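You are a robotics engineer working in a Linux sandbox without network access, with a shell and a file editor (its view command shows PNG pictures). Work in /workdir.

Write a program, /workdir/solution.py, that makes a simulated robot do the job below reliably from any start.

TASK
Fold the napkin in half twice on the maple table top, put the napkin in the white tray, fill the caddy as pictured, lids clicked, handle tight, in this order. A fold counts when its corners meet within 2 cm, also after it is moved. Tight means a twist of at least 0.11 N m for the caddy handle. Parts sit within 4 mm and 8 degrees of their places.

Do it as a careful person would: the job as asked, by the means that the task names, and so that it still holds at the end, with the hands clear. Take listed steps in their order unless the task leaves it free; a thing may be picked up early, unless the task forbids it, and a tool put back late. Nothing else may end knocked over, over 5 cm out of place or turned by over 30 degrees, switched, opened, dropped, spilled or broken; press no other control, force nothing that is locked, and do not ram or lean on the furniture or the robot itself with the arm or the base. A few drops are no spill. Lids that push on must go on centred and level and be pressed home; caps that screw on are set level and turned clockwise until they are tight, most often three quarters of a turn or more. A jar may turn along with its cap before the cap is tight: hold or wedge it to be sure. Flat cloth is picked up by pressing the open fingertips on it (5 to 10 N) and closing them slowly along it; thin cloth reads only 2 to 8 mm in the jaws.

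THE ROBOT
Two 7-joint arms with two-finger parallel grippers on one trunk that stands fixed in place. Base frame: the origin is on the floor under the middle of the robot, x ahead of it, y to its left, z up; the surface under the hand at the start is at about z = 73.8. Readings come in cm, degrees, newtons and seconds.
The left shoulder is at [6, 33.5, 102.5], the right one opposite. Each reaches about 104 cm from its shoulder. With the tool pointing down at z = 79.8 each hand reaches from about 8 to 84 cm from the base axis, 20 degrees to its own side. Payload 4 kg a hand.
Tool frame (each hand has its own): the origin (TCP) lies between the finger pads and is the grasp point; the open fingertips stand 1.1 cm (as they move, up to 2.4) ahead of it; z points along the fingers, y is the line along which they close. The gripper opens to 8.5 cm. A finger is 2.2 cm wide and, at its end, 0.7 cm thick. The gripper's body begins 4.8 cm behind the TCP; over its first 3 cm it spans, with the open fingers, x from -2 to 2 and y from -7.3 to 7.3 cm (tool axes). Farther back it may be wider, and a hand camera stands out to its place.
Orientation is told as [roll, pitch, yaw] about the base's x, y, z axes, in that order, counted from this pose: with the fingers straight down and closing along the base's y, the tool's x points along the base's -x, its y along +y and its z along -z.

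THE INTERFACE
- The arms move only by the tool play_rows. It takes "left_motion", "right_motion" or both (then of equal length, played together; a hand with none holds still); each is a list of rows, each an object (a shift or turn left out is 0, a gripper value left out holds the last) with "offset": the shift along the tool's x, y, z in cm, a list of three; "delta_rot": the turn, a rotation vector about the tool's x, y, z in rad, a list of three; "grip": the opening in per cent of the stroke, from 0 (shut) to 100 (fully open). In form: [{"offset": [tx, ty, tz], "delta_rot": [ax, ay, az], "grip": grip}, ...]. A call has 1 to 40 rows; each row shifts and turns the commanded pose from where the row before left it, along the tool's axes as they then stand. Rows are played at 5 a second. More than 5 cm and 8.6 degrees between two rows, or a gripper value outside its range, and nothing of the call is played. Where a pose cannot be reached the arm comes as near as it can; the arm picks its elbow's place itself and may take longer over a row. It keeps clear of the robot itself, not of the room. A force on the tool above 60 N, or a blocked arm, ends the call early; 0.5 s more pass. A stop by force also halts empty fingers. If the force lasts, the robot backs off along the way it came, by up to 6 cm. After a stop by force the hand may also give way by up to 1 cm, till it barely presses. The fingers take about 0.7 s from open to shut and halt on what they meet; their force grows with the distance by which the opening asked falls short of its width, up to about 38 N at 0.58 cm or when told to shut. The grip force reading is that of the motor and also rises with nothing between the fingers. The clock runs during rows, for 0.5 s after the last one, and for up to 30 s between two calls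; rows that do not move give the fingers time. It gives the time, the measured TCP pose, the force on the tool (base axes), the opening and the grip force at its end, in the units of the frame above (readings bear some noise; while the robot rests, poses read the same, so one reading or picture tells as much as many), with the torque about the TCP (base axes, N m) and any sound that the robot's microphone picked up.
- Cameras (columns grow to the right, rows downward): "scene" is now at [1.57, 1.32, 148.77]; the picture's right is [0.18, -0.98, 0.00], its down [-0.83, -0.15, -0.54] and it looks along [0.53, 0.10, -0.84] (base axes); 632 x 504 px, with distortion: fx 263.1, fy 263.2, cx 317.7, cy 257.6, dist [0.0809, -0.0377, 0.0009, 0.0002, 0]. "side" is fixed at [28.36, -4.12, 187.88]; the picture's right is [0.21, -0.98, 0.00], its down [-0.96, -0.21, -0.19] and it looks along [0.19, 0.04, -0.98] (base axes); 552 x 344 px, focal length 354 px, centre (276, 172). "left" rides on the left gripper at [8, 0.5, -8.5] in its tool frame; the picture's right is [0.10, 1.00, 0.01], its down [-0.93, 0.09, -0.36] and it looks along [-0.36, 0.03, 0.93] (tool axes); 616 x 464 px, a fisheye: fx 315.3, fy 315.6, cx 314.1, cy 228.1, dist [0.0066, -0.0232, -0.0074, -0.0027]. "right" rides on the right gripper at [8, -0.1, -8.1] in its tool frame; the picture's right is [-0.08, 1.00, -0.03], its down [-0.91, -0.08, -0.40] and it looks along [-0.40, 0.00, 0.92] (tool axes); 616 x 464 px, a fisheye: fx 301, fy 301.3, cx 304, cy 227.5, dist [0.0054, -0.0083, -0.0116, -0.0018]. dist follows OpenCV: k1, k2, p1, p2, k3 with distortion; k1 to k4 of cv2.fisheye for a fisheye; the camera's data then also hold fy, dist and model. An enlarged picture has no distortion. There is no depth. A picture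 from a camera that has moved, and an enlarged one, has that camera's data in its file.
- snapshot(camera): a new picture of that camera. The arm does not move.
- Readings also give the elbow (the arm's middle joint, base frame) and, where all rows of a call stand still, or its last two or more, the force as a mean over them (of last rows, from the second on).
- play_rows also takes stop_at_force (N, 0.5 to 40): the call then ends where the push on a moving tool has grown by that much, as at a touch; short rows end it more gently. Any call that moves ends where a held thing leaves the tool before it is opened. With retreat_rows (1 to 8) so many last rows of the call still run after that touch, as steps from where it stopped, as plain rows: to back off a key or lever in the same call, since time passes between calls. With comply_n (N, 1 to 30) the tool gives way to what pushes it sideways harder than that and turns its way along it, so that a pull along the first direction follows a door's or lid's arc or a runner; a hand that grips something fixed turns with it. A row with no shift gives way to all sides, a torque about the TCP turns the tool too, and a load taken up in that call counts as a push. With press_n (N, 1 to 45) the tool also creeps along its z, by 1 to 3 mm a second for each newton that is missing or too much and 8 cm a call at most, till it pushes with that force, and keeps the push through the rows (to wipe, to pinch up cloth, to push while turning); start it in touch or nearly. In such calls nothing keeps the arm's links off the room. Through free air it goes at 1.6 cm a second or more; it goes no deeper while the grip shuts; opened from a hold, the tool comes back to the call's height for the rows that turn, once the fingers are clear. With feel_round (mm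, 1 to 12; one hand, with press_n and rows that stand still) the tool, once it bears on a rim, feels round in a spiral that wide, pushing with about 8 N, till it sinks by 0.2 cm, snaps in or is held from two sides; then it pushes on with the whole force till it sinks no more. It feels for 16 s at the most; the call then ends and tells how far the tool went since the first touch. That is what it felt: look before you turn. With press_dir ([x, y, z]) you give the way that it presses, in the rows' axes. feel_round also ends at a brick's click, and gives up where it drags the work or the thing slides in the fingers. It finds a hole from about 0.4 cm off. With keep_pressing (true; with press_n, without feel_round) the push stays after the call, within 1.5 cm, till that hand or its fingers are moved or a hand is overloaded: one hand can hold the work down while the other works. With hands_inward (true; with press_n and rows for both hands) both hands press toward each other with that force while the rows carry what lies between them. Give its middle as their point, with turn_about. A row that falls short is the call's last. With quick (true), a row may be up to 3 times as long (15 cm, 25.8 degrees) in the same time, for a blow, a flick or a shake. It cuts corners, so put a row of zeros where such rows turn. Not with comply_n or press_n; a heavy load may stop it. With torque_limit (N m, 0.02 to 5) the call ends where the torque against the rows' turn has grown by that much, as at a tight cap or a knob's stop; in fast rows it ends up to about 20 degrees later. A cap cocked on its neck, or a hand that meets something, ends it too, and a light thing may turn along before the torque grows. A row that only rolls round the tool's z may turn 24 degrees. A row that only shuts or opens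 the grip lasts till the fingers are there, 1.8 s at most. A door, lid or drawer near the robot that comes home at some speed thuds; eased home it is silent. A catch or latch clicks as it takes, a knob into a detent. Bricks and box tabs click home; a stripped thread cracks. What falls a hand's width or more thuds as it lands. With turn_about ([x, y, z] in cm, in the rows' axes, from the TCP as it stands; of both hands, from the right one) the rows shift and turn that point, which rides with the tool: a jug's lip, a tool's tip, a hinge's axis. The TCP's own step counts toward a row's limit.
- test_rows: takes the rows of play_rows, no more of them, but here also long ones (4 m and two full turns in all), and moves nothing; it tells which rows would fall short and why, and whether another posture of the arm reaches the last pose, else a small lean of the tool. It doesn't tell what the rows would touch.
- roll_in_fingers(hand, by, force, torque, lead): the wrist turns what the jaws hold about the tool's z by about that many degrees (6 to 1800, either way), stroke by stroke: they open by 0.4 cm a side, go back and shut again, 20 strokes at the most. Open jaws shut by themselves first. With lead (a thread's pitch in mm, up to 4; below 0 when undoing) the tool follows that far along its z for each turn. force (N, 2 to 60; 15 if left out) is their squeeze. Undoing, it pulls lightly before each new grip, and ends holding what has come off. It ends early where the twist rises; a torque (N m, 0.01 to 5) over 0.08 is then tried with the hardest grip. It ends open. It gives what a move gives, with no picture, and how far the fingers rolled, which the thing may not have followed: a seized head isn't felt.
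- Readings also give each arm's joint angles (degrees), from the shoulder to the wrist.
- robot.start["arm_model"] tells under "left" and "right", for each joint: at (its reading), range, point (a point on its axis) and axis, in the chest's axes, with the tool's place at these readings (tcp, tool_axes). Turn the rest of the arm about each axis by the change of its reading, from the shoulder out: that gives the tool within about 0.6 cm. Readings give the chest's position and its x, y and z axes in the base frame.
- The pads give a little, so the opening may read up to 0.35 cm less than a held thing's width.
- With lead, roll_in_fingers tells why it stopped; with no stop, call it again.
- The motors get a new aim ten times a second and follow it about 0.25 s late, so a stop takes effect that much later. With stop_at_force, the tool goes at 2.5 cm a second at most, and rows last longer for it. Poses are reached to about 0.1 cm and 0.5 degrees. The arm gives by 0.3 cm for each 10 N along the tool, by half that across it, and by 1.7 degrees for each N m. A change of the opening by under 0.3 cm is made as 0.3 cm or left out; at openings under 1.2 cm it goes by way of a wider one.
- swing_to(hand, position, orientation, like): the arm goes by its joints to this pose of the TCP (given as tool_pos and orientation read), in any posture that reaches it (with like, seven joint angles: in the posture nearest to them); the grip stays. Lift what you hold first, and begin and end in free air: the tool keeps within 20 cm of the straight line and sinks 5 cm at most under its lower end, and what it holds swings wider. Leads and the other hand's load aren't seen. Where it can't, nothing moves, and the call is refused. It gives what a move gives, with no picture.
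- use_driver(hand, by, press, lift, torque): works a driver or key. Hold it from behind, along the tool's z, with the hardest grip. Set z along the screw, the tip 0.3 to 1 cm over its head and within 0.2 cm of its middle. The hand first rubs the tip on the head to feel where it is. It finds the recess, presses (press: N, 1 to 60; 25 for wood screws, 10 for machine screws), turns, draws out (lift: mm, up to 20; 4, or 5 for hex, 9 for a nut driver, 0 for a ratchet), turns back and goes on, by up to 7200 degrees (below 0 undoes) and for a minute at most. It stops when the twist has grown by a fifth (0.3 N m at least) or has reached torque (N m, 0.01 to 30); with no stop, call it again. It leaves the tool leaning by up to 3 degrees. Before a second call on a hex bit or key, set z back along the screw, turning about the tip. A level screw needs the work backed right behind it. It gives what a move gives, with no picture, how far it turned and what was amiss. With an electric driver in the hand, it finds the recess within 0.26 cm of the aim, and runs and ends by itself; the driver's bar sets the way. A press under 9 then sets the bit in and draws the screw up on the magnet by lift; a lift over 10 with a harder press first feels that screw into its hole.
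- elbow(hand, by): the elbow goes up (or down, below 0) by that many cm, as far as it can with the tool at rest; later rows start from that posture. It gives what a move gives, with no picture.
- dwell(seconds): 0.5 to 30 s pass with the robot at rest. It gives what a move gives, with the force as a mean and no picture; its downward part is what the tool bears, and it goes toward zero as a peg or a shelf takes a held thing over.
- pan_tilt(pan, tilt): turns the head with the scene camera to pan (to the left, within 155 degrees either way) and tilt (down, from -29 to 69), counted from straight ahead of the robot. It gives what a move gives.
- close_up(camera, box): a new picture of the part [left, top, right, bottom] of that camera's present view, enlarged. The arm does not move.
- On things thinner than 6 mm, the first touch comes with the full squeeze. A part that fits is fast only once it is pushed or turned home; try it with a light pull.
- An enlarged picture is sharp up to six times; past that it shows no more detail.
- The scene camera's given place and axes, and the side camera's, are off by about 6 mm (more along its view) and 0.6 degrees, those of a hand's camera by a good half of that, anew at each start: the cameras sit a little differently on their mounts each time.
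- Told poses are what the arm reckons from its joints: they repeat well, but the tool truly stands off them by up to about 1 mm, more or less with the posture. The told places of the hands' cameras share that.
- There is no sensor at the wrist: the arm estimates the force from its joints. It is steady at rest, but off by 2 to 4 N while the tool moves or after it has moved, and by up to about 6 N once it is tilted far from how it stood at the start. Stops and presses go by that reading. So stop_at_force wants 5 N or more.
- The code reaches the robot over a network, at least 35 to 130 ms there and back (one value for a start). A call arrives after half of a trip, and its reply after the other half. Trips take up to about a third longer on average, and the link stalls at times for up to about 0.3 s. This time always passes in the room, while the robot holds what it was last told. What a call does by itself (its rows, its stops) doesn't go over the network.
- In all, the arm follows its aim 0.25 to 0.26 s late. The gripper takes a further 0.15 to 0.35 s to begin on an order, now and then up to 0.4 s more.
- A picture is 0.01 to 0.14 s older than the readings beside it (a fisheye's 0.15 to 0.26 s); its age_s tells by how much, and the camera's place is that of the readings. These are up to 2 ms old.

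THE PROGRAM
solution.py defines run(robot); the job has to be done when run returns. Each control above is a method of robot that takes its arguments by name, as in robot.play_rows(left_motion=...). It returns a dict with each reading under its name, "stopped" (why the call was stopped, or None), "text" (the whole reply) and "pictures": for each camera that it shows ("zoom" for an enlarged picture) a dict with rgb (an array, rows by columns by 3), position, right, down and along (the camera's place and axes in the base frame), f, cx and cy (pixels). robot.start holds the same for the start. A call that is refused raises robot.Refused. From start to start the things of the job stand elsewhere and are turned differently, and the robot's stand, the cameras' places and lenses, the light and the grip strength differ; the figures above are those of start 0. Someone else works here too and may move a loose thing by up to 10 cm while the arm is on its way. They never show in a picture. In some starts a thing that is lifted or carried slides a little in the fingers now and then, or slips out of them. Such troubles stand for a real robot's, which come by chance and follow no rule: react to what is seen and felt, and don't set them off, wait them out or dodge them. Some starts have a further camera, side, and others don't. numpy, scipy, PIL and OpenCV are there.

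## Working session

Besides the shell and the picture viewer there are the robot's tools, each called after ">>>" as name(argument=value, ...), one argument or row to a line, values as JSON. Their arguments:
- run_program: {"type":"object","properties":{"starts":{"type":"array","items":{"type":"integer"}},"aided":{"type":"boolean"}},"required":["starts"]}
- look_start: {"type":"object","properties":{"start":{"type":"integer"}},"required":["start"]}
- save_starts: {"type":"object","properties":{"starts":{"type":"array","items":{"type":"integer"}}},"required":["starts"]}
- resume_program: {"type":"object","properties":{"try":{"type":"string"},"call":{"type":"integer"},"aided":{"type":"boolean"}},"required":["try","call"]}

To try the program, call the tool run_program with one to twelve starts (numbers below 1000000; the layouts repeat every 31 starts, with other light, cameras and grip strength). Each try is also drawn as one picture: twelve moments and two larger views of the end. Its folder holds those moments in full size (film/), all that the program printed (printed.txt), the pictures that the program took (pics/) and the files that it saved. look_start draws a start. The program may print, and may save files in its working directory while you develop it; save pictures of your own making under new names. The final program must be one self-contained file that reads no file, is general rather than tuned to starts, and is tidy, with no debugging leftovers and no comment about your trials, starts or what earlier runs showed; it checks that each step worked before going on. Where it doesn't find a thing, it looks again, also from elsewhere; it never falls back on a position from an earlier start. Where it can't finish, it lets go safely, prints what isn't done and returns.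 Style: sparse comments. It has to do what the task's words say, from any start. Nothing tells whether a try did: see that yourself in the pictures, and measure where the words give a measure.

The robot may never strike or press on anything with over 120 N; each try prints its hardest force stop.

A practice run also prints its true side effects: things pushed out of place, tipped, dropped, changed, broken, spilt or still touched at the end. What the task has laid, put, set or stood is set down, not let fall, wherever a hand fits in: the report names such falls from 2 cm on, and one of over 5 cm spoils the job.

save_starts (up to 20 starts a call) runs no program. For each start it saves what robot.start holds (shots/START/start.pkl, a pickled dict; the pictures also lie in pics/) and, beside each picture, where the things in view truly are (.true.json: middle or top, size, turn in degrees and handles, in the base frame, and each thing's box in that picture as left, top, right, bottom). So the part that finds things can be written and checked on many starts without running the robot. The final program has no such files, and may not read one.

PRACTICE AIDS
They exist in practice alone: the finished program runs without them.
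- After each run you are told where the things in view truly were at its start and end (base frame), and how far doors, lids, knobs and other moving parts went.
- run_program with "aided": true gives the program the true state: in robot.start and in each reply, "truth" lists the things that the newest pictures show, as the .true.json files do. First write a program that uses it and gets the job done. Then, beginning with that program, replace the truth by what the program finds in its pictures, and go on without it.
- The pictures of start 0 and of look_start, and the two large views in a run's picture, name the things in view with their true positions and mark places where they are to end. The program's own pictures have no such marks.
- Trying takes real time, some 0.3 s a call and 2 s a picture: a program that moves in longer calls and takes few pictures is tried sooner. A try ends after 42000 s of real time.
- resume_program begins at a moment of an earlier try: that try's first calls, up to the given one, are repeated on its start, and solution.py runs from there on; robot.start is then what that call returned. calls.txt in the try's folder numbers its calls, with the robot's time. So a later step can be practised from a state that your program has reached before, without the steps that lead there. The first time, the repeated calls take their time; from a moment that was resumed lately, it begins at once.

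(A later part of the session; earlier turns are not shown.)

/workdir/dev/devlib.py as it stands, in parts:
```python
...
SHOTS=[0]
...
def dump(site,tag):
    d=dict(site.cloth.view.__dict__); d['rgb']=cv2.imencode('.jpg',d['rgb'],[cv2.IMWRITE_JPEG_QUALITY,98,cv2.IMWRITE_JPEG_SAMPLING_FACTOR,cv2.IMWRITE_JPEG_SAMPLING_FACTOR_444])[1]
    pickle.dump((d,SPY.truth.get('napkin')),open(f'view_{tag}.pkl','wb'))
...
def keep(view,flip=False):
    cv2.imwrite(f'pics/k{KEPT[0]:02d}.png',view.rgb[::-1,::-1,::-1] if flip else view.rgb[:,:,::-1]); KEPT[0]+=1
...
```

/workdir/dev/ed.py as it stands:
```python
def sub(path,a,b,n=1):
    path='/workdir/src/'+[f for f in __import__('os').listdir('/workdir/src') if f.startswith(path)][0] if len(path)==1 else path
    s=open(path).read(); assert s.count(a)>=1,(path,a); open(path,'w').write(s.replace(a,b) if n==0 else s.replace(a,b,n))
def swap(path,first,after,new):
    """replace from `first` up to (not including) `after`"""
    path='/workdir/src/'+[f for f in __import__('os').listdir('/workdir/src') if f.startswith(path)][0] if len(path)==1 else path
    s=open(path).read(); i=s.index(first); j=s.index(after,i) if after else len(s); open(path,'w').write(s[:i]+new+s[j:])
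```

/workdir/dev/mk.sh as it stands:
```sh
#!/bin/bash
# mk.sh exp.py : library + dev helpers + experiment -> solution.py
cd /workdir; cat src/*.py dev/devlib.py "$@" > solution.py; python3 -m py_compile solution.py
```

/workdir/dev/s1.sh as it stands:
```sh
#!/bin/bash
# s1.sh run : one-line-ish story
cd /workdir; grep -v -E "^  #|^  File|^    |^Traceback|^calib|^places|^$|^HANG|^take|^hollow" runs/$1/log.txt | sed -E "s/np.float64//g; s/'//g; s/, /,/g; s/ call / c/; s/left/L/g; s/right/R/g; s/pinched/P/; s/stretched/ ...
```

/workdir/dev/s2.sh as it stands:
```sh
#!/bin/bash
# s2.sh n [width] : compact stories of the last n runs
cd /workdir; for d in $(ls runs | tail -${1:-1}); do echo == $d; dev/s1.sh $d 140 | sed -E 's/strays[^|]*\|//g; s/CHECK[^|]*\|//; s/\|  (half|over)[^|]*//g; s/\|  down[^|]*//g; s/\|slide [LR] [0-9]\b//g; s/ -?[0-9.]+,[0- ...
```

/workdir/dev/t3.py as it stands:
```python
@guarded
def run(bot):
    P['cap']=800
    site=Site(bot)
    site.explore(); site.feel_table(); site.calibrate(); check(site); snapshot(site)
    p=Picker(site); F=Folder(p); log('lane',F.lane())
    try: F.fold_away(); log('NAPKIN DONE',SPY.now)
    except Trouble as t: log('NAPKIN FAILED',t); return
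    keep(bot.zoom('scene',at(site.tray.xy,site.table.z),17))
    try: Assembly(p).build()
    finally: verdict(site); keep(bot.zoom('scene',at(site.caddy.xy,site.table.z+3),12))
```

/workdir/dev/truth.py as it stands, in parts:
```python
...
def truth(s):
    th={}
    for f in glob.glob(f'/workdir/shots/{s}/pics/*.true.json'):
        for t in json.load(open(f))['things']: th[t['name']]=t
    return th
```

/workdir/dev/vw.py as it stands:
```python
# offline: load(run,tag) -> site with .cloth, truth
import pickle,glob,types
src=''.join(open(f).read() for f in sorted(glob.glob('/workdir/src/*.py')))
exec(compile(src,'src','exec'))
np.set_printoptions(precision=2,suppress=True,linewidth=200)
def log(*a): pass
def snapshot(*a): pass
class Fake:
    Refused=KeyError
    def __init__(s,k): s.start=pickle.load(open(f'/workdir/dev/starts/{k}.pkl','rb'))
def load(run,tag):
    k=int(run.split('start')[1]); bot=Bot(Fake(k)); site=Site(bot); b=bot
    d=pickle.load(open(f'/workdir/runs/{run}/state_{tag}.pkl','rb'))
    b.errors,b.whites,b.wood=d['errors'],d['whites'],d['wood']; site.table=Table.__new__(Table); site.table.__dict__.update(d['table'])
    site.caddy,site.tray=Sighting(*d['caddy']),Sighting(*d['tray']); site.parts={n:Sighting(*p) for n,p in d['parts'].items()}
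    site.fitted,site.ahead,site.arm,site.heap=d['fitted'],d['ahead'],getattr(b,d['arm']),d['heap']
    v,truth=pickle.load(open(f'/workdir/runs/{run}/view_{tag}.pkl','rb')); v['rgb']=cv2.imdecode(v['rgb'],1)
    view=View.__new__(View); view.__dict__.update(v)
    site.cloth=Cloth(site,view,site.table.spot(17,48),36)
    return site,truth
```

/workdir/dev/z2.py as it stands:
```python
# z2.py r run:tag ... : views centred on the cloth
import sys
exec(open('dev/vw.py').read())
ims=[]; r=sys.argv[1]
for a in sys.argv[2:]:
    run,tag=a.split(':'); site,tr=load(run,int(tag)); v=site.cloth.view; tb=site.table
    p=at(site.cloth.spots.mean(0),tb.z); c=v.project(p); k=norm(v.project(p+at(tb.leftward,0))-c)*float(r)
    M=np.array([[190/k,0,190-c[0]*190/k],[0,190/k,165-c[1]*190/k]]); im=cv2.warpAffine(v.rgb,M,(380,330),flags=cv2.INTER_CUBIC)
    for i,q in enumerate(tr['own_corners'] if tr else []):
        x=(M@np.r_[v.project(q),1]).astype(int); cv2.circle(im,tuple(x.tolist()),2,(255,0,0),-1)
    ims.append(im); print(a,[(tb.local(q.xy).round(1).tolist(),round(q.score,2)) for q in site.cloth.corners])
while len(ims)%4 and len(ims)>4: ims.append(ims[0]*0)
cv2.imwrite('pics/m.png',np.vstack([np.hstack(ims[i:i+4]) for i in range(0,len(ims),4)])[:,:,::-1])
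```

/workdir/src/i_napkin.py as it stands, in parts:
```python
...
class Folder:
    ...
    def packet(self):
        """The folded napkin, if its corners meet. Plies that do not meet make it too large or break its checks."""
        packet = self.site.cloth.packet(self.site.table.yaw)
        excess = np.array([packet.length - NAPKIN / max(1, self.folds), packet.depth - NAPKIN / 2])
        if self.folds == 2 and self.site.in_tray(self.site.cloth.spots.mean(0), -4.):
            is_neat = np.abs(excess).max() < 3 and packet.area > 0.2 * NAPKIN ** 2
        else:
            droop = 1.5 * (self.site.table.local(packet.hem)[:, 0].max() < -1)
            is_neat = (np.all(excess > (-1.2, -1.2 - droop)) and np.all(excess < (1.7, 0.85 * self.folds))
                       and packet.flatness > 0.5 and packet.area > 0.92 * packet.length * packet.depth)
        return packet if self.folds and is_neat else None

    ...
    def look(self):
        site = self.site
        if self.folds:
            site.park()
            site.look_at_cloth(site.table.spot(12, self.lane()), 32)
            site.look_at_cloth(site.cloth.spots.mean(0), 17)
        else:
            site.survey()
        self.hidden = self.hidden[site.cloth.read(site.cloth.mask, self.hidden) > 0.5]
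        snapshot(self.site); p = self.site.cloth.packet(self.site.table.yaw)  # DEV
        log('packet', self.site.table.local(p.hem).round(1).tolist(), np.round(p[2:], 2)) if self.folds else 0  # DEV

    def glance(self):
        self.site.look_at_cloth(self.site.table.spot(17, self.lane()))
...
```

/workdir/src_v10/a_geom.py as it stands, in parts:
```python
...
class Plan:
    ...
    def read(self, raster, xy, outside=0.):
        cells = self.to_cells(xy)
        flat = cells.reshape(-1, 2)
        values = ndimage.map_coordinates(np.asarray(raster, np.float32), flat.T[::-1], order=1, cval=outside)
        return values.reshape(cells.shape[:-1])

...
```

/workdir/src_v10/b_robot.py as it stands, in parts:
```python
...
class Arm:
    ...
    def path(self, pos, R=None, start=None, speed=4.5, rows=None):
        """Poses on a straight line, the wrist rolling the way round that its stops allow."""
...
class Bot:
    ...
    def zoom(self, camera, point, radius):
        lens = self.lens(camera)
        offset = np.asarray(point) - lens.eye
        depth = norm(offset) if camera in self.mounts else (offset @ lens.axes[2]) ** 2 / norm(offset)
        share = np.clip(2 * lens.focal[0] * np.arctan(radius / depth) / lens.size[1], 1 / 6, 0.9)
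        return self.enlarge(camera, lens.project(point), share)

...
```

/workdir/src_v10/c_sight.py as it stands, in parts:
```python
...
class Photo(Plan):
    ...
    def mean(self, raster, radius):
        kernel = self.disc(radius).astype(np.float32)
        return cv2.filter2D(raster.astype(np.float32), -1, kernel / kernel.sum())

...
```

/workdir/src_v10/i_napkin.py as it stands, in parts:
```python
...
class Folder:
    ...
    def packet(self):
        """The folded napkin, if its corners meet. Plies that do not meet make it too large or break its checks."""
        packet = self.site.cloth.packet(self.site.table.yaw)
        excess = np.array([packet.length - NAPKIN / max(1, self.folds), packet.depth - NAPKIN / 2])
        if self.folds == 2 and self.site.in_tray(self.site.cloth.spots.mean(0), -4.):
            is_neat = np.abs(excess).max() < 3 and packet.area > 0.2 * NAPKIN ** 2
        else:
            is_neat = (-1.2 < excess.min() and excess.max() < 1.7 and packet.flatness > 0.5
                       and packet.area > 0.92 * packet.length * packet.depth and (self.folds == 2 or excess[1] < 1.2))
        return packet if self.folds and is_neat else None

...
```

>>> run_program(
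  starts=[3,14,17,10],
  aided=true,
)

```text
start 3: the program ran to its end; ended at 452 s after 215 calls; force stops 0; side effects: none; picture: runs/114_start3/film.png
truly, at the start (base frame, cm): napkin middle [58.1, 0.8, 75.1], its own corners [[53.9, 13.7, 74.1], [52.5, 1.8, 73.2], [67.8, -8.3, 73.2], [54.8, 3.0, 77.9]], 24% lying open; maple table top top [60.5, 39.5, 73.1], turned -84.0 degrees; tray top [45.6, 26.8, 73.5], turned -98.0 degrees; sprinkle caddy middle [62.2, -24.9, 74.9], turned -109.0 degrees; pink sprinkle shaker middle [52.4, -41.8, 76.1], turned 84.0 degrees; blue sprinkle shaker middle [38.2, -26.3, 76.1], turned -55.0 degrees; yellow sprinkle shaker middle [57.4, -40.4, 76.1], turned 12.0 degrees; purple sprinkle shaker middle [42.0, -17.4, 76.1], turned 0.0 degrees; pink shaker lid middle [48.3, -31.7, 73.8], turned 136.0 degrees; blue shaker lid middle [45.0, -25.3, 73.8], turned 21.0 degrees; yellow shaker lid middle [43.3, -40.2, 73.8], turned -39.0 degrees; purple shaker lid middle [48.6, -19.1, 73.8], turned -50.0 degrees; caddy handle middle [69.2, -36.0, 74.5], turned 47.0 degrees; white tray middle [45.6, 26.8, 74.1], turned -98.0 degrees; caddy leaflet middle [81.6, -6.2, 86.4], turned -86.0 degrees; blue pack middle [51.2, 44.2, 74.2], turned -21.0 degrees
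truly, at the end (base frame, cm): napkin middle [45.2, 27.9, 73.8], its own corners [[53.7, 33.7, 73.7], [54.0, 34.0, 73.7], [53.5, 34.2, 73.9], [53.4, 33.5, 73.6]], 26% lying open; maple table top top [60.5, 39.5, 73.1], turned -84.0 degrees; tray top [45.7, 27.8, 73.5], turned -99.0 degrees; sprinkle caddy middle [62.2, -24.9, 74.9], turned -109.0 degrees; pink sprinkle shaker middle [52.4, -41.8, 76.1], turned 84.0 degrees; blue sprinkle shaker middle [61.3, -36.7, 76.1], turned -59.0 degrees; yellow sprinkle shaker middle [57.4, -40.4, 76.1], turned 12.0 degrees; purple sprinkle shaker middle [55.1, -34.3, 76.1], turned 36.0 degrees; pink shaker lid middle [48.3, -31.7, 73.8], turned 136.0 degrees; blue shaker lid middle [45.0, -25.3, 73.8], turned 21.0 degrees; yellow shaker lid middle [43.3, -40.2, 73.8], turned -39.0 degrees; purple shaker lid middle [48.4, -38.0, 73.8], turned -84.0 degrees; caddy handle middle [69.2, -36.0, 74.5], turned 47.0 degrees; white pack middle [32.5, 51.8, 74.2], turned -96.0 degrees; pink pack middle [36.6, 57.9, 74.2], turned -82.0 degrees; brown pack middle [49.0, 59.3, 74.2], turned -86.0 degrees

start 14: the program ran to its end; ended at 636 s after 280 calls; force stops 0; side effects: none; picture: runs/114_start14/film.png
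truly, at the start (base frame, cm): napkin middle [66.9, -11.5, 75.4], its own corners [[63.3, 0.6, 73.9], [60.5, -7.8, 73.6], [77.6, -22.3, 73.1], [62.7, -8.1, 75.9]], 23% lying open; maple table top top [85.1, 27.9, 73.1], turned -97.0 degrees; tray top [80.6, 12.8, 73.5], turned -103.0 degrees; sprinkle caddy middle [72.2, -33.7, 74.9], turned -34.0 degrees; pink sprinkle shaker middle [71.6, -48.4, 76.1], turned 104.0 degrees; blue sprinkle shaker middle [57.8, -39.7, 76.1], turned 136.0 degrees; yellow sprinkle shaker middle [60.1, -14.9, 76.1], turned -113.0 degrees; purple sprinkle shaker middle [77.6, -47.3, 76.1], turned -99.0 degrees; pink shaker lid middle [49.5, -18.4, 73.8], turned -92.0 degrees; blue shaker lid middle [46.3, -45.8, 73.8], turned -87.0 degrees; yellow shaker lid middle [53.9, -48.9, 73.8], turned -75.0 degrees; purple shaker lid middle [45.6, -33.1, 73.8], turned -54.0 degrees; caddy handle middle [62.3, -47.5, 74.5], turned -121.0 degrees; white tray middle [80.6, 12.8, 74.1], turned -103.0 degrees
truly, at the end (base frame, cm): napkin middle [63.8, -10.1, 73.5], its own corners [[73.7, 7.0, 76.0], [49.5, 5.2, 73.6], [49.7, -26.9, 73.6], [65.5, -23.0, 73.2]], 76% lying open; maple table top top [85.1, 27.9, 73.1], turned -97.0 degrees; tray top [80.6, 12.8, 73.5], turned -103.0 degrees; sprinkle caddy middle [72.2, -33.7, 74.9], turned -34.0 degrees; pink sprinkle shaker middle [71.6, -48.4, 76.1], turned 104.0 degrees; blue sprinkle shaker middle [57.8, -39.7, 76.1], turned 136.0 degrees; yellow sprinkle shaker middle [50.3, -39.2, 76.1], turned -130.0 degrees; purple sprinkle shaker middle [77.6, -47.3, 76.1], turned -99.0 degrees; pink shaker lid middle [53.2, -32.5, 73.8], turned -49.0 degrees; blue shaker lid middle [46.3, -45.8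, 73.8], turned -87.0 degrees; yellow shaker lid middle [53.9, -48.9, 73.8], turned -75.0 degrees; purple shaker lid middle [45.6, -33.1, 73.8], turned -54.0 degrees; caddy handle middle [62.3, -47.5, 74.5], turned -121.0 degrees; pink pack middle [66.0, 51.3, 74.1], turned -95.0 degrees

start 17: the program ran to its end; ended at 683 s after 303 calls; force stops 0; side effects: none; picture: runs/114_start17/film.png
truly, at the start (base frame, cm): napkin middle [57.1, 2.0, 76.0], its own corners [[47.2, 8.8, 75.3], [51.8, 3.3, 74.3], [69.9, -3.5, 74.9], [53.5, 3.7, 75.6]], 24% lying open; maple table top top [67.6, 37.4, 74.3], turned -90.0 degrees; tray top [53.9, 24.6, 74.7], turned -81.0 degrees; sprinkle caddy middle [62.5, -21.9, 76.1], turned 179.0 degrees; pink sprinkle shaker middle [43.7, -6.3, 77.3], turned -77.0 degrees; blue sprinkle shaker middle [50.3, -26.5, 77.3], turned -151.0 degrees; yellow sprinkle shaker middle [36.4, -38.7, 77.3], turned -73.0 degrees; purple sprinkle shaker middle [47.3, -12.1, 77.3], turned -29.0 degrees; pink shaker lid middle [44.8, -36.2, 75.0], turned -97.0 degrees; blue shaker lid middle [55.1, -37.4, 75.0], turned -106.0 degrees; yellow shaker lid middle [61.0, -34.9, 75.0], turned -29.0 degrees; purple shaker lid middle [43.2, -25.1, 75.0], turned -111.0 degrees; caddy handle middle [70.9, -40.4, 75.7], turned 50.0 degrees; white tray middle [53.9, 24.6, 75.3], turned -81.0 degrees
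truly, at the end (base frame, cm): napkin middle [53.8, -4.7, 75.6], its own corners [[49.5, -24.9, 74.3], [49.6, -10.4, 74.3], [52.7, 15.9, 76.0], [44.8, -2.0, 74.3]], 29% lying open; maple table top top [67.6, 37.4, 74.3], turned -90.0 degrees; tray top [53.9, 24.6, 74.7], turned -81.0 degrees; sprinkle caddy middle [62.5, -21.9, 76.1], turned 179.0 degrees; pink sprinkle shaker middle [63.5, -40.3, 77.3], turned -157.0 degrees; blue sprinkle shaker middle [50.0, -27.1, 77.3], turned -145.0 degrees; yellow sprinkle shaker middle [68.6, -33.3, 77.3], turned -73.0 degrees; purple sprinkle shaker middle [50.7, -33.2, 77.3], turned -9.0 degrees; pink shaker lid middle [44.8, -36.2, 75.0], turned -97.0 degrees; blue shaker lid middle [55.1, -37.4, 75.0], turned -106.0 degrees; yellow shaker lid middle [61.0, -34.9, 75.0], turned -29.0 degrees; purple shaker lid middle [49.5, -40.2, 75.0], turned -131.0 degrees; caddy handle middle [70.9, -40.4, 75.7], turned 50.0 degrees; white pack middle [43.9, 49.2, 75.3], turned -53.0 degrees; pink pack middle [46.0, 58.4, 75.3], turned -88.0 degrees; pink pretzel box left front ear middle [43.5, 72.4, 74.4], turned to -0.0 degrees (shut 90.0, open 0.0)
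truly, parts that move: pink pretzel box left front ear turns from 90 (shut) to 0 (open) degrees: -0 at the start, -0 to -0 on the way, -0 at the end

start 10: the program ran to its end; ended at 582 s after 267 calls; force stops 0; side effects: none; picture: runs/114_start10/film.png
truly, at the start (base frame, cm): napkin middle [68.8, -8.8, 75.2], its own corners [[61.9, 1.9, 75.1], [64.6, -6.7, 73.2], [78.7, -19.7, 73.2], [65.1, -6.8, 75.2]], 23% lying open; maple table top top [83.1, 25.6, 73.2], turned -96.0 degrees; tray top [60.8, 21.1, 73.6], turned -92.0 degrees; sprinkle caddy middle [69.2, -35.9, 75.0], turned -104.0 degrees; pink sprinkle shaker middle [61.4, -45.9, 76.2], turned -124.0 degrees; blue sprinkle shaker middle [56.6, -35.7, 76.2], turned 127.0 degrees; yellow sprinkle shaker middle [75.1, -51.6, 76.2], turned 141.0 degrees; purple sprinkle shaker middle [54.7, -18.9, 76.2], turned 3.0 degrees; pink shaker lid middle [59.6, -29.8, 73.9], turned -126.0 degrees; blue shaker lid middle [47.3, -36.3, 73.9], turned 156.0 degrees; yellow shaker lid middle [44.3, -48.3, 73.9], turned -97.0 degrees; purple shaker lid middle [56.1, -50.3, 73.9], turned 48.0 degrees; caddy handle middle [66.8, -53.4, 74.6], turned -138.0 degrees; white tray middle [60.8, 21.1, 74.2], turned -92.0 degrees
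truly, at the end (base frame, cm): napkin middle [64.0, -8.0, 73.5], its own corners [[55.7, 10.7, 73.2], [45.8, -19.8, 73.3], [67.1, -23.5, 73.4], [69.8, 6.0, 74.1]], 73% lying open; maple table top top [83.1, 25.6, 73.2], turned -96.0 degrees; tray top [60.8, 21.1, 73.6], turned -92.0 degrees; sprinkle caddy middle [69.2, -35.9, 75.0], turned -104.0 degrees; pink sprinkle shaker middle [61.4, -45.9, 76.2], turned -124.0 degrees; blue sprinkle shaker middle [56.6, -35.7, 76.2], turned 127.0 degrees; yellow sprinkle shaker middle [75.1, -51.6, 76.2], turned 141.0 degrees; purple sprinkle shaker middle [50.6, -44.1, 76.2], turned -23.0 degrees; pink shaker lid middle [56.9, -41.7, 73.9], turned 178.0 degrees; blue shaker lid middle [47.3, -36.3, 73.9], turned 156.0 degrees; yellow shaker lid middle [44.3, -48.3, 73.9], turned -97.0 degrees; purple shaker lid middle [56.1, -50.3, 73.9], turned 48.0 degrees; caddy handle middle [66.8, -53.4, 74.6], turned -138.0 degrees; white pack middle [58.4, 43.1, 74.2], turned -96.0 degrees; pink pack middle [63.8, 48.8, 74.2], turned -94.0 degrees
truly, parts that move: pink pretzel box left front ear turns from 90 (shut) to 0 (open) degrees: -0 at the start, -0 to -0 on the way, -0 at the end
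```

```bash
cd /workdir && dev/s2.sh 4 2600
```

```text
== 114_start10
N0 0.23|place Turner L 58 45|place Tower L 52 129|lane 46.15144569773733|P 3 R,32.3,40.6,0.4|N1 0.35|N2 0.35|N3 0.28|P 16 L,9.1,44.3,0.65|str 40.8/0.8|N4 0.3|P 3 R,11.8,44.6,0.2|str 30.2/1.6|N5 0.8|N6 0.8|N7 0.88|P 19 L,6.0,60.1,0.59,R,6.6,30.1,0.23|str 31.0/1.2|N8 0.79|lengths 25.79 26.1 span 31.0 side 16.69 -15.03|place Turner L 58 21|N9 0.77| opened -1.5,58.9,-2.9 -1.8,59.0,-3.1 -1.4,27.1,-3.9 -1.1,27.4,-3.0 g 3.96 3.96 c132|N10 0.5 near 0.4 0.4 0.9 0.9 spread 31.4|packet -3.4,58.6,2.5,26.9 32.2 17.12 551.36 0.83|P 1 R,7.2,33.9,0.52|N11 0.24 near 5.8 5.8 5. 5. spread 19.5|P 24 L,10.4,40.0,0.52|str 24.3/2.1|N12 0.21 near 3.8 3.8 5.9 5.9 spread 26.2|P 16 L,21.1,54.9,0.88|str 24.2/2.7|N13 0.3|P 16 L,14.8,52.6,0.56|str 23.3/2.7|N14 0.4|N15 0.44|P 2 R,19.9,56.4,0.52|N16 0.28|N17 0.24|P 16 L,5.4,43.6,0.23|str 37.4/4.7|N18 0.49|P 1 R,8.8,49.3,0.68|str 28.5/2.9|N19 0.74|N20 0.74|N21 0.73|NAPKIN FAILED the napkin does not lie folded in the tray|
== 114_start14
N0 0.23|place Turner L 62 43|place Tower L 46 158|lane 43.5231528255322|P 1 R,29.8,34.9,0.6|N1 0.31|N2 0.31|N3 0.26|P 18 L,9.0,41.5,0.64|str 41.0/1.0|N4 0.31|P 3 R,11.7,41.8,0.2|str 30.4/1.6|N5 0.8|N6 0.79|N7 0.86|P 21 L,6.2,57.4,0.6,R,6.6,27.4,0.52|str 30.7/0.6|N8 0.85|lengths 26.29 26.66 span 30.7 side 16.66 -15.42|place Turner L 62 19|N9 0.79| opened -1.3,61.5,-2.9 -1.9,61.3,-3.0 -1.6,29.9,-3.2 -1.1,29.8,-3.0 g 4.05 4.05 c131|N10 0.5 near 0.6 0.6 0.3 0.3 spread 31.0|packet -3.2,61.3,2.8,29.8 32.06 16.96 546.03 0.8 |P 1 R,7.5,36.7,0.52|N11 0.19 near 3.6 3.6 1.1 1.1 spread 14.7|P 27 L,14.6,41.4,0.56|str 22.4/2.0|N12 0.19 near 3.2 3.2 2.1 2.1 spread 25.9|P 24 L,22.9,53.1,0.32|str 21.5/2.8|N13 0.2 near 4.7 4.7 1.8 1.8 spread 27.7|P 7 R,22.7,37.7,0.64|str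 16.5/0.6|carried L,2.0,5|N14 0.23 near 4.1 4.1 0.9 0.9 spread 27.8|carried L,6.0,4|PRINT 197 the arms cannot carry the napkin that way; looking again|N15 0.28 near 3.2 3.2 0.7 0.7 spread 25.9|P 2 R,18.8,39.4,0.56|N16 0.36 near 4.5 4.5 2.3 2.3 spread 26.6|P 29 L,6.1,38.7,0.43|str 27.6/2.3|N17 0.43|P 19 L,10.5,51.5,0.56|str 31.7/2.0|N18 0.32|P 1 R,17.4,32.5,0.15|str 33.7/3.1|N19 0.69|N20 0.76|NAPKIN FAILED the napkin does not lie folded in the tray|
== 114_start17
N0 0.24|place Turner R 25 71|place Tower L 37 149|lane 40.995137923368176|P 4 L,34.7,40.2,0.61|N1 0.37|N2 0.31|N3 0.19|P 0 R,11.4,49.1,0.25|str 40.8/5.0|N4 0.2|P 0 R,16.1,35.9,0.72|str 27.9/3.1|N5 0.33|P 1 L,14.5,41.1,0.65|str 14.9/3.1|N6 0.4|N7 0.44|P 4 L,4.9,52.4,0.25|N8 0.38|N9 0.34|N10 0.22|P 0 R,9.8,49.1,0.84|str 40.9/1.7|N11 0.22|P 1 R,16.4,40.3,0.0|N12 0.29|P 7 R,18.1,25.3,0.25|str 40.7/4.7|N13 0.21|P 0 R,18.7,36.5,0.55|str 25.4/3.7|N14 0.33|N15 0.36|P 3 L,12.4,35.0,1.04|N16 0.42|N17 0.35|P 0 R,8.8,39.9,1.08|str 37.0/4.8|N18 0.51|P 1 L,10.6,48.9,0.21|str 34.1/2.3|N19 0.48|P 7 R,17.4,22.4,0.15|str 40.9/0.7|N20 0.26|N21 0.29|NAPKIN FAILED the napkin does not lie folded in the tray|
== 114_start3
N0 0.24|place Turner R 28 56|place Tower L 38 175|lane 43.51254879743215|P 0 R,33.4,37.7,0.64|N1 0.31|N2 0.29|N3 0.24|P 3 L,7.7,40.7,0.16|str 40.9/1.6|N4 0.25|P 0 L,16.7,47.8,0.44|str 30.5/2.2|N5 0.75|N6 0.75|N7 0.79|P 3 L,6.1,57.9,0.6,R,7.7,27.7,0.6|str 31.4/2.0|N8 0.84|lengths 26.29 26.49 span 31.4 side 15.96 -16.16|place Turner R 30 21|N9 0.81| opened -1.5,60.9,-3.1 -1.7,29.2,-3.3 -1.1,29.1,-3.3 -0.4,61.1,-3.2 g 3.96 4.04 c145|N10 0.51 near 0.2 1.1 1.1 0.2 spread 30.9|packet 2.8,61.3,-3.6,29.9 32.05 16.31 523.89 0.91|N11 0.5 near 0.2 0.9 0.9 0.2 spread 31.0|packet 2.8,61.3,-3.2,29.9 31.96 16.3 523.73 0.9 | beneath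 2.8,60.8,0.2 -2.5,30.5,2.5 -2.3,30.5,2.0 2.8,61.0,0.1 g 5.95 6.04 c169| taken -1.0,31.9,0.9: 2.8,60.8,0.2 -2.5,30.2,2.1 -2.2,30.4,1.8 2.8,61.0,0.1 g 5.95 0.2 c171|pull 0.2|N12 0.48 near 0.2 0.5 0.5 0.2 spread 31.1|arc 15 -22.0,-13.0,-23.0,20.0|N13 0.26 near 0.2 0.2 0.6 0.2 spread 0.8|packet 2.9,61.4,0.8,45.2 16.35 16.2 269.59 0.86|place Tower L 38 140|N14 0.26 near 0.1 0.1 0.8 1.1 spread 1.8|packet -3.5,37.5,3.5,22.2 16.9 16.39 273.58 0.88|place Tower L 38 141| beneath -2.5,36.1,2.5 -2.8,36.2,2.7 -2.7,35.6,2.6 -2.1,36.1,2.1 g 6.01 4.56 c204| taken -1.0,35.2,1.2: -2.4,36.3,2.6 -2.7,36.4,3.1 -2.7,36.0,2.8 -2.2,36.2,2.3 g 0.36 4.56 c206|track 114 0 -1.0,35.0,6.0,62.0,25.0,78.0 -66. -129.|N15 0.26 near 0.4 0.4 0.6 0.4 spread 0.8|packet 12.5,84.1,8.5,68.0 16.65 15.61 238.21 0.87|NAPKIN DONE 451.5|
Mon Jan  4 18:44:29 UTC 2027
```

```bash
cd /workdir; python3 dev/z2.py 20 114_start3:11 114_start3:13 114_start3:14 114_start3:15 114_start14:10 114_start10:10 114_start14:11 114_start14:15 >/dev/null; cp pics/m.png pics/m1.png; cd runs/114_start17/pics; python3 -c "
import cv2,numpy as np,glob
f=[f'9{i:02d}.png' for i in (2,3,4,5,7,9,10,11,12,13)]
import os
ims=[cv2.resize(cv2.imread(x),None,fx=.72,fy=.72) for x in f if os.path.exists(x)]
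while len(ims)%5: ims.append(ims[0]*0)
cv2.imwrite('/workdir/pics/m.png',np.vstack([np.hstack(ims[i:i+5]) for i in range(0,len(ims),5)]))"; cd /workdir; grep -v "^  #" runs/114_start17/log.txt | grep -E "^take|^pinched|^stretched|^NAP" | head -50 | sed -E "s/np.float64//g; s/'//g; s/, /,/g" | tr '\n' '|'
```

```text
NAP 0 call 23 0.24|take -89 (4.7,14,True) proper|pinched 4 [(left,[34.7,40.2],0.61)]|NAP 1 call 75 0.37|NAP 2 call 77 0.31|NAP 3 call 79 0.19|take 15 (5.6,14,False) |pinched 0 [(right,[11.4,49.1],0.25)]|stretched 28.4 -> 40.8 pull 5.0 1|NAP 4 call 93 0.2|take -89 (4.7,14,True) proper|pinched 0 [(right,[16.1,35.9],0.72)]|stretched 21.5 -> 27.9 pull 3.1 1|NAP 5 call 111 0.33|take -69 (4.7,14,True) proper|pinched 1 [(left,[14.5,41.1],0.65)]|stretched 14.5 -> 14.9 pull 3.1 1|NAP 6 call 132 0.4|NAP 7 call 146 0.44|take -91 (4.7,14,True) proper|pinched 4 [(left,[4.9,52.4],0.25)]|NAP 8 call 154 0.38|NAP 9 call 156 0.34|NAP 10 call 158 0.22|take 12 (5.6,14,False) |pinched 0 [(right,[9.8,49.1],0.84)]|stretched 28.7 -> 40.9 pull 1.7 1|NAP 11 call 171 0.22|take 62 (5.4,14,False) |pinched 1 [(right,[16.4,40.3],0.0)]|NAP 12 call 186 0.29|take 41 (5.4,17,False) |pinched 7 [(right,[18.1,25.3],0.25)]|stretched 30.2 -> 40.7 pull 4.7 1|NAP 13 call 198 0.21|take 35 (5.6,14,False) |pinched 0 [(right,[18.7,36.5],0.55)]|stretched 19.9 -> 25.4 pull 3.7 1|NAP 14 call 216 0.33|NAP 15 call 230 0.36|take -32 (4.7,14,True) |pinched 3 [(left,[12.4,35.0],1.04)]|NAP 16 call 238 0.42|NAP 17 call 240 0.35|take 4 (5.6,14,False) |pinched 0 [(right,[8.8,39.9],1.08)]|stretched 24.0 -> 37.0 pull 4.8 1|NAP 18 call 254 0.51|take -131 (4.7,14,True) proper|pinched 1 [(left,[10.6,48.9],0.21)]|
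```

View /workdir/pics/m1.png

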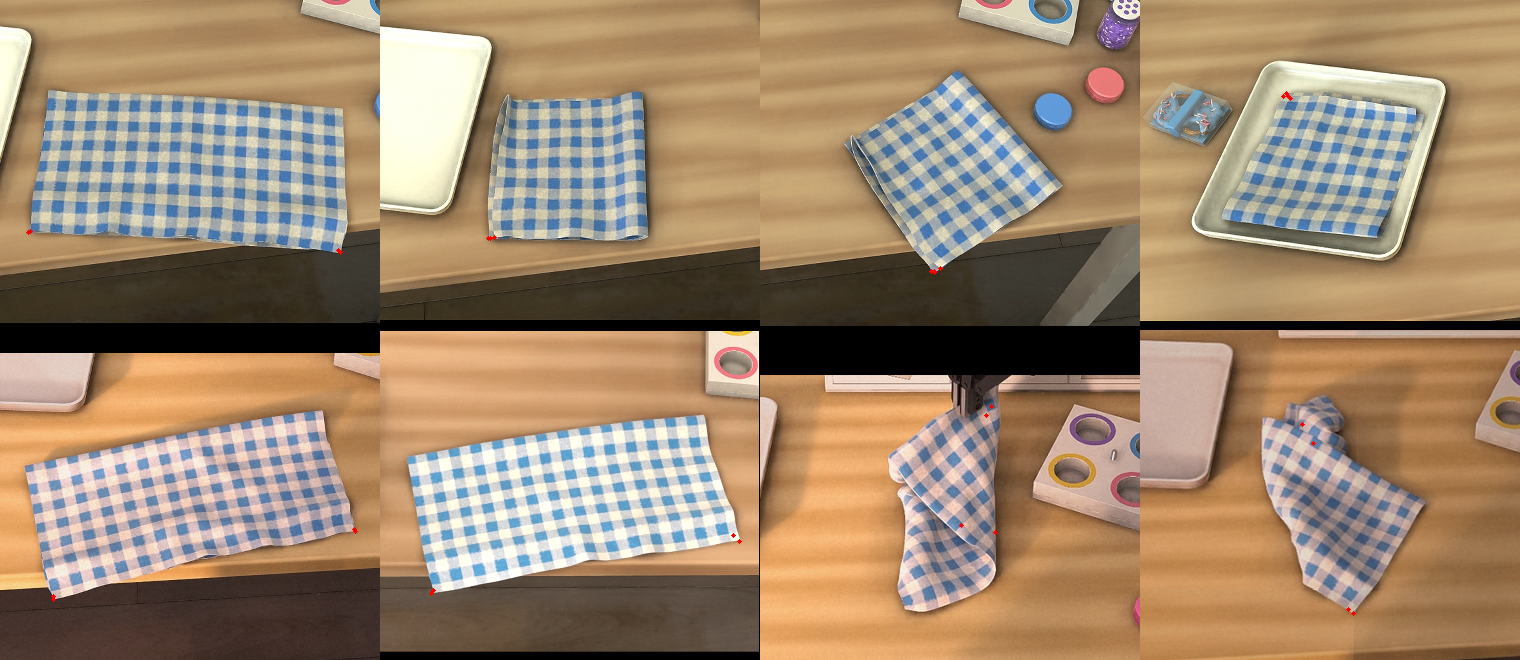

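View /workdir/pics/m.png

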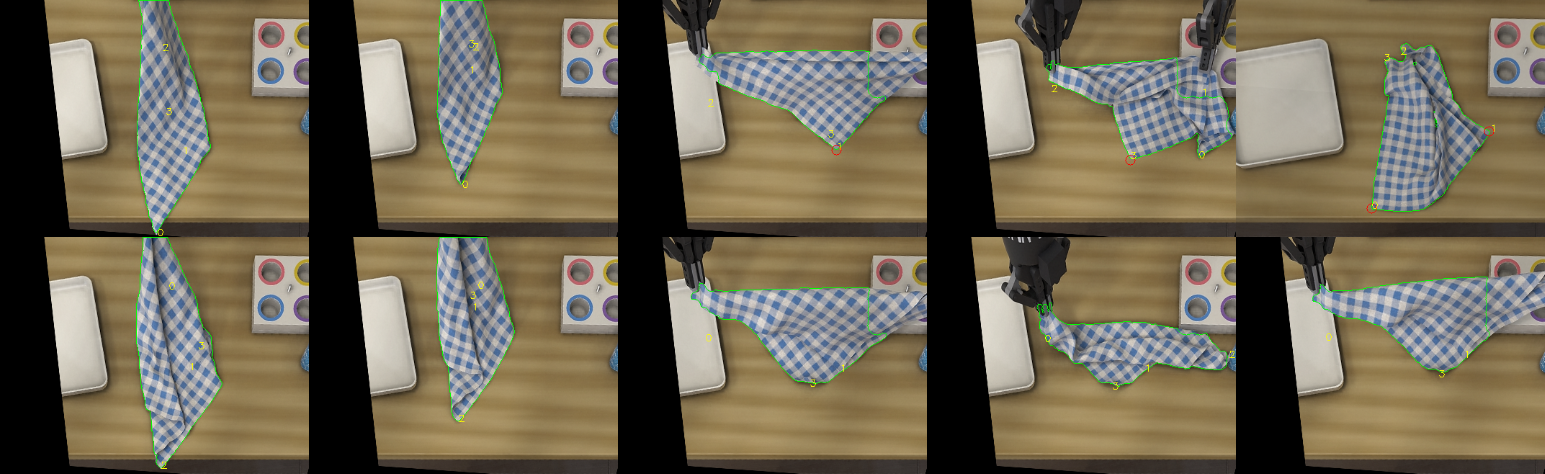

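```bash
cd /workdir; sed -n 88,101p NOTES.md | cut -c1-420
```

```text
(no output)
```

```bash
cd /workdir && cat > /tmp/e.py <<'EOF'
exec(open('dev/ed.py').read())
sub('i',"np.all(excess < (1.7, 0.85 * self.folds))","excess.max() < 1.7")
sub('i',"""if self.folds else 0  # DEV
""","""if self.folds else 0  # DEV
        corner_zoom(site) if self.folds == 2 else 0  # DEV
""")
EOF
python3 /tmp/e.py; cat >> dev/devlib.py <<'EOF'
def corner_zoom(site):
    if not SPY.truth: return
    c=np.array(SPY.truth['napkin']['own_corners']); v=site.bot.zoom('scene',c.mean(0),5); keep(v)
    d=dict(v.__dict__); d['rgb']=cv2.imencode('.png',d['rgb'])[1]; pickle.dump((d,c),open(f'corner_{SHOTS[0]-1}.pkl','wb'))
EOF
sed -i "s/P\['cap'\]=800/P['cap']=560/" dev/t3.py; dev/mk.sh dev/t3.py
```

```text
(no output)
```

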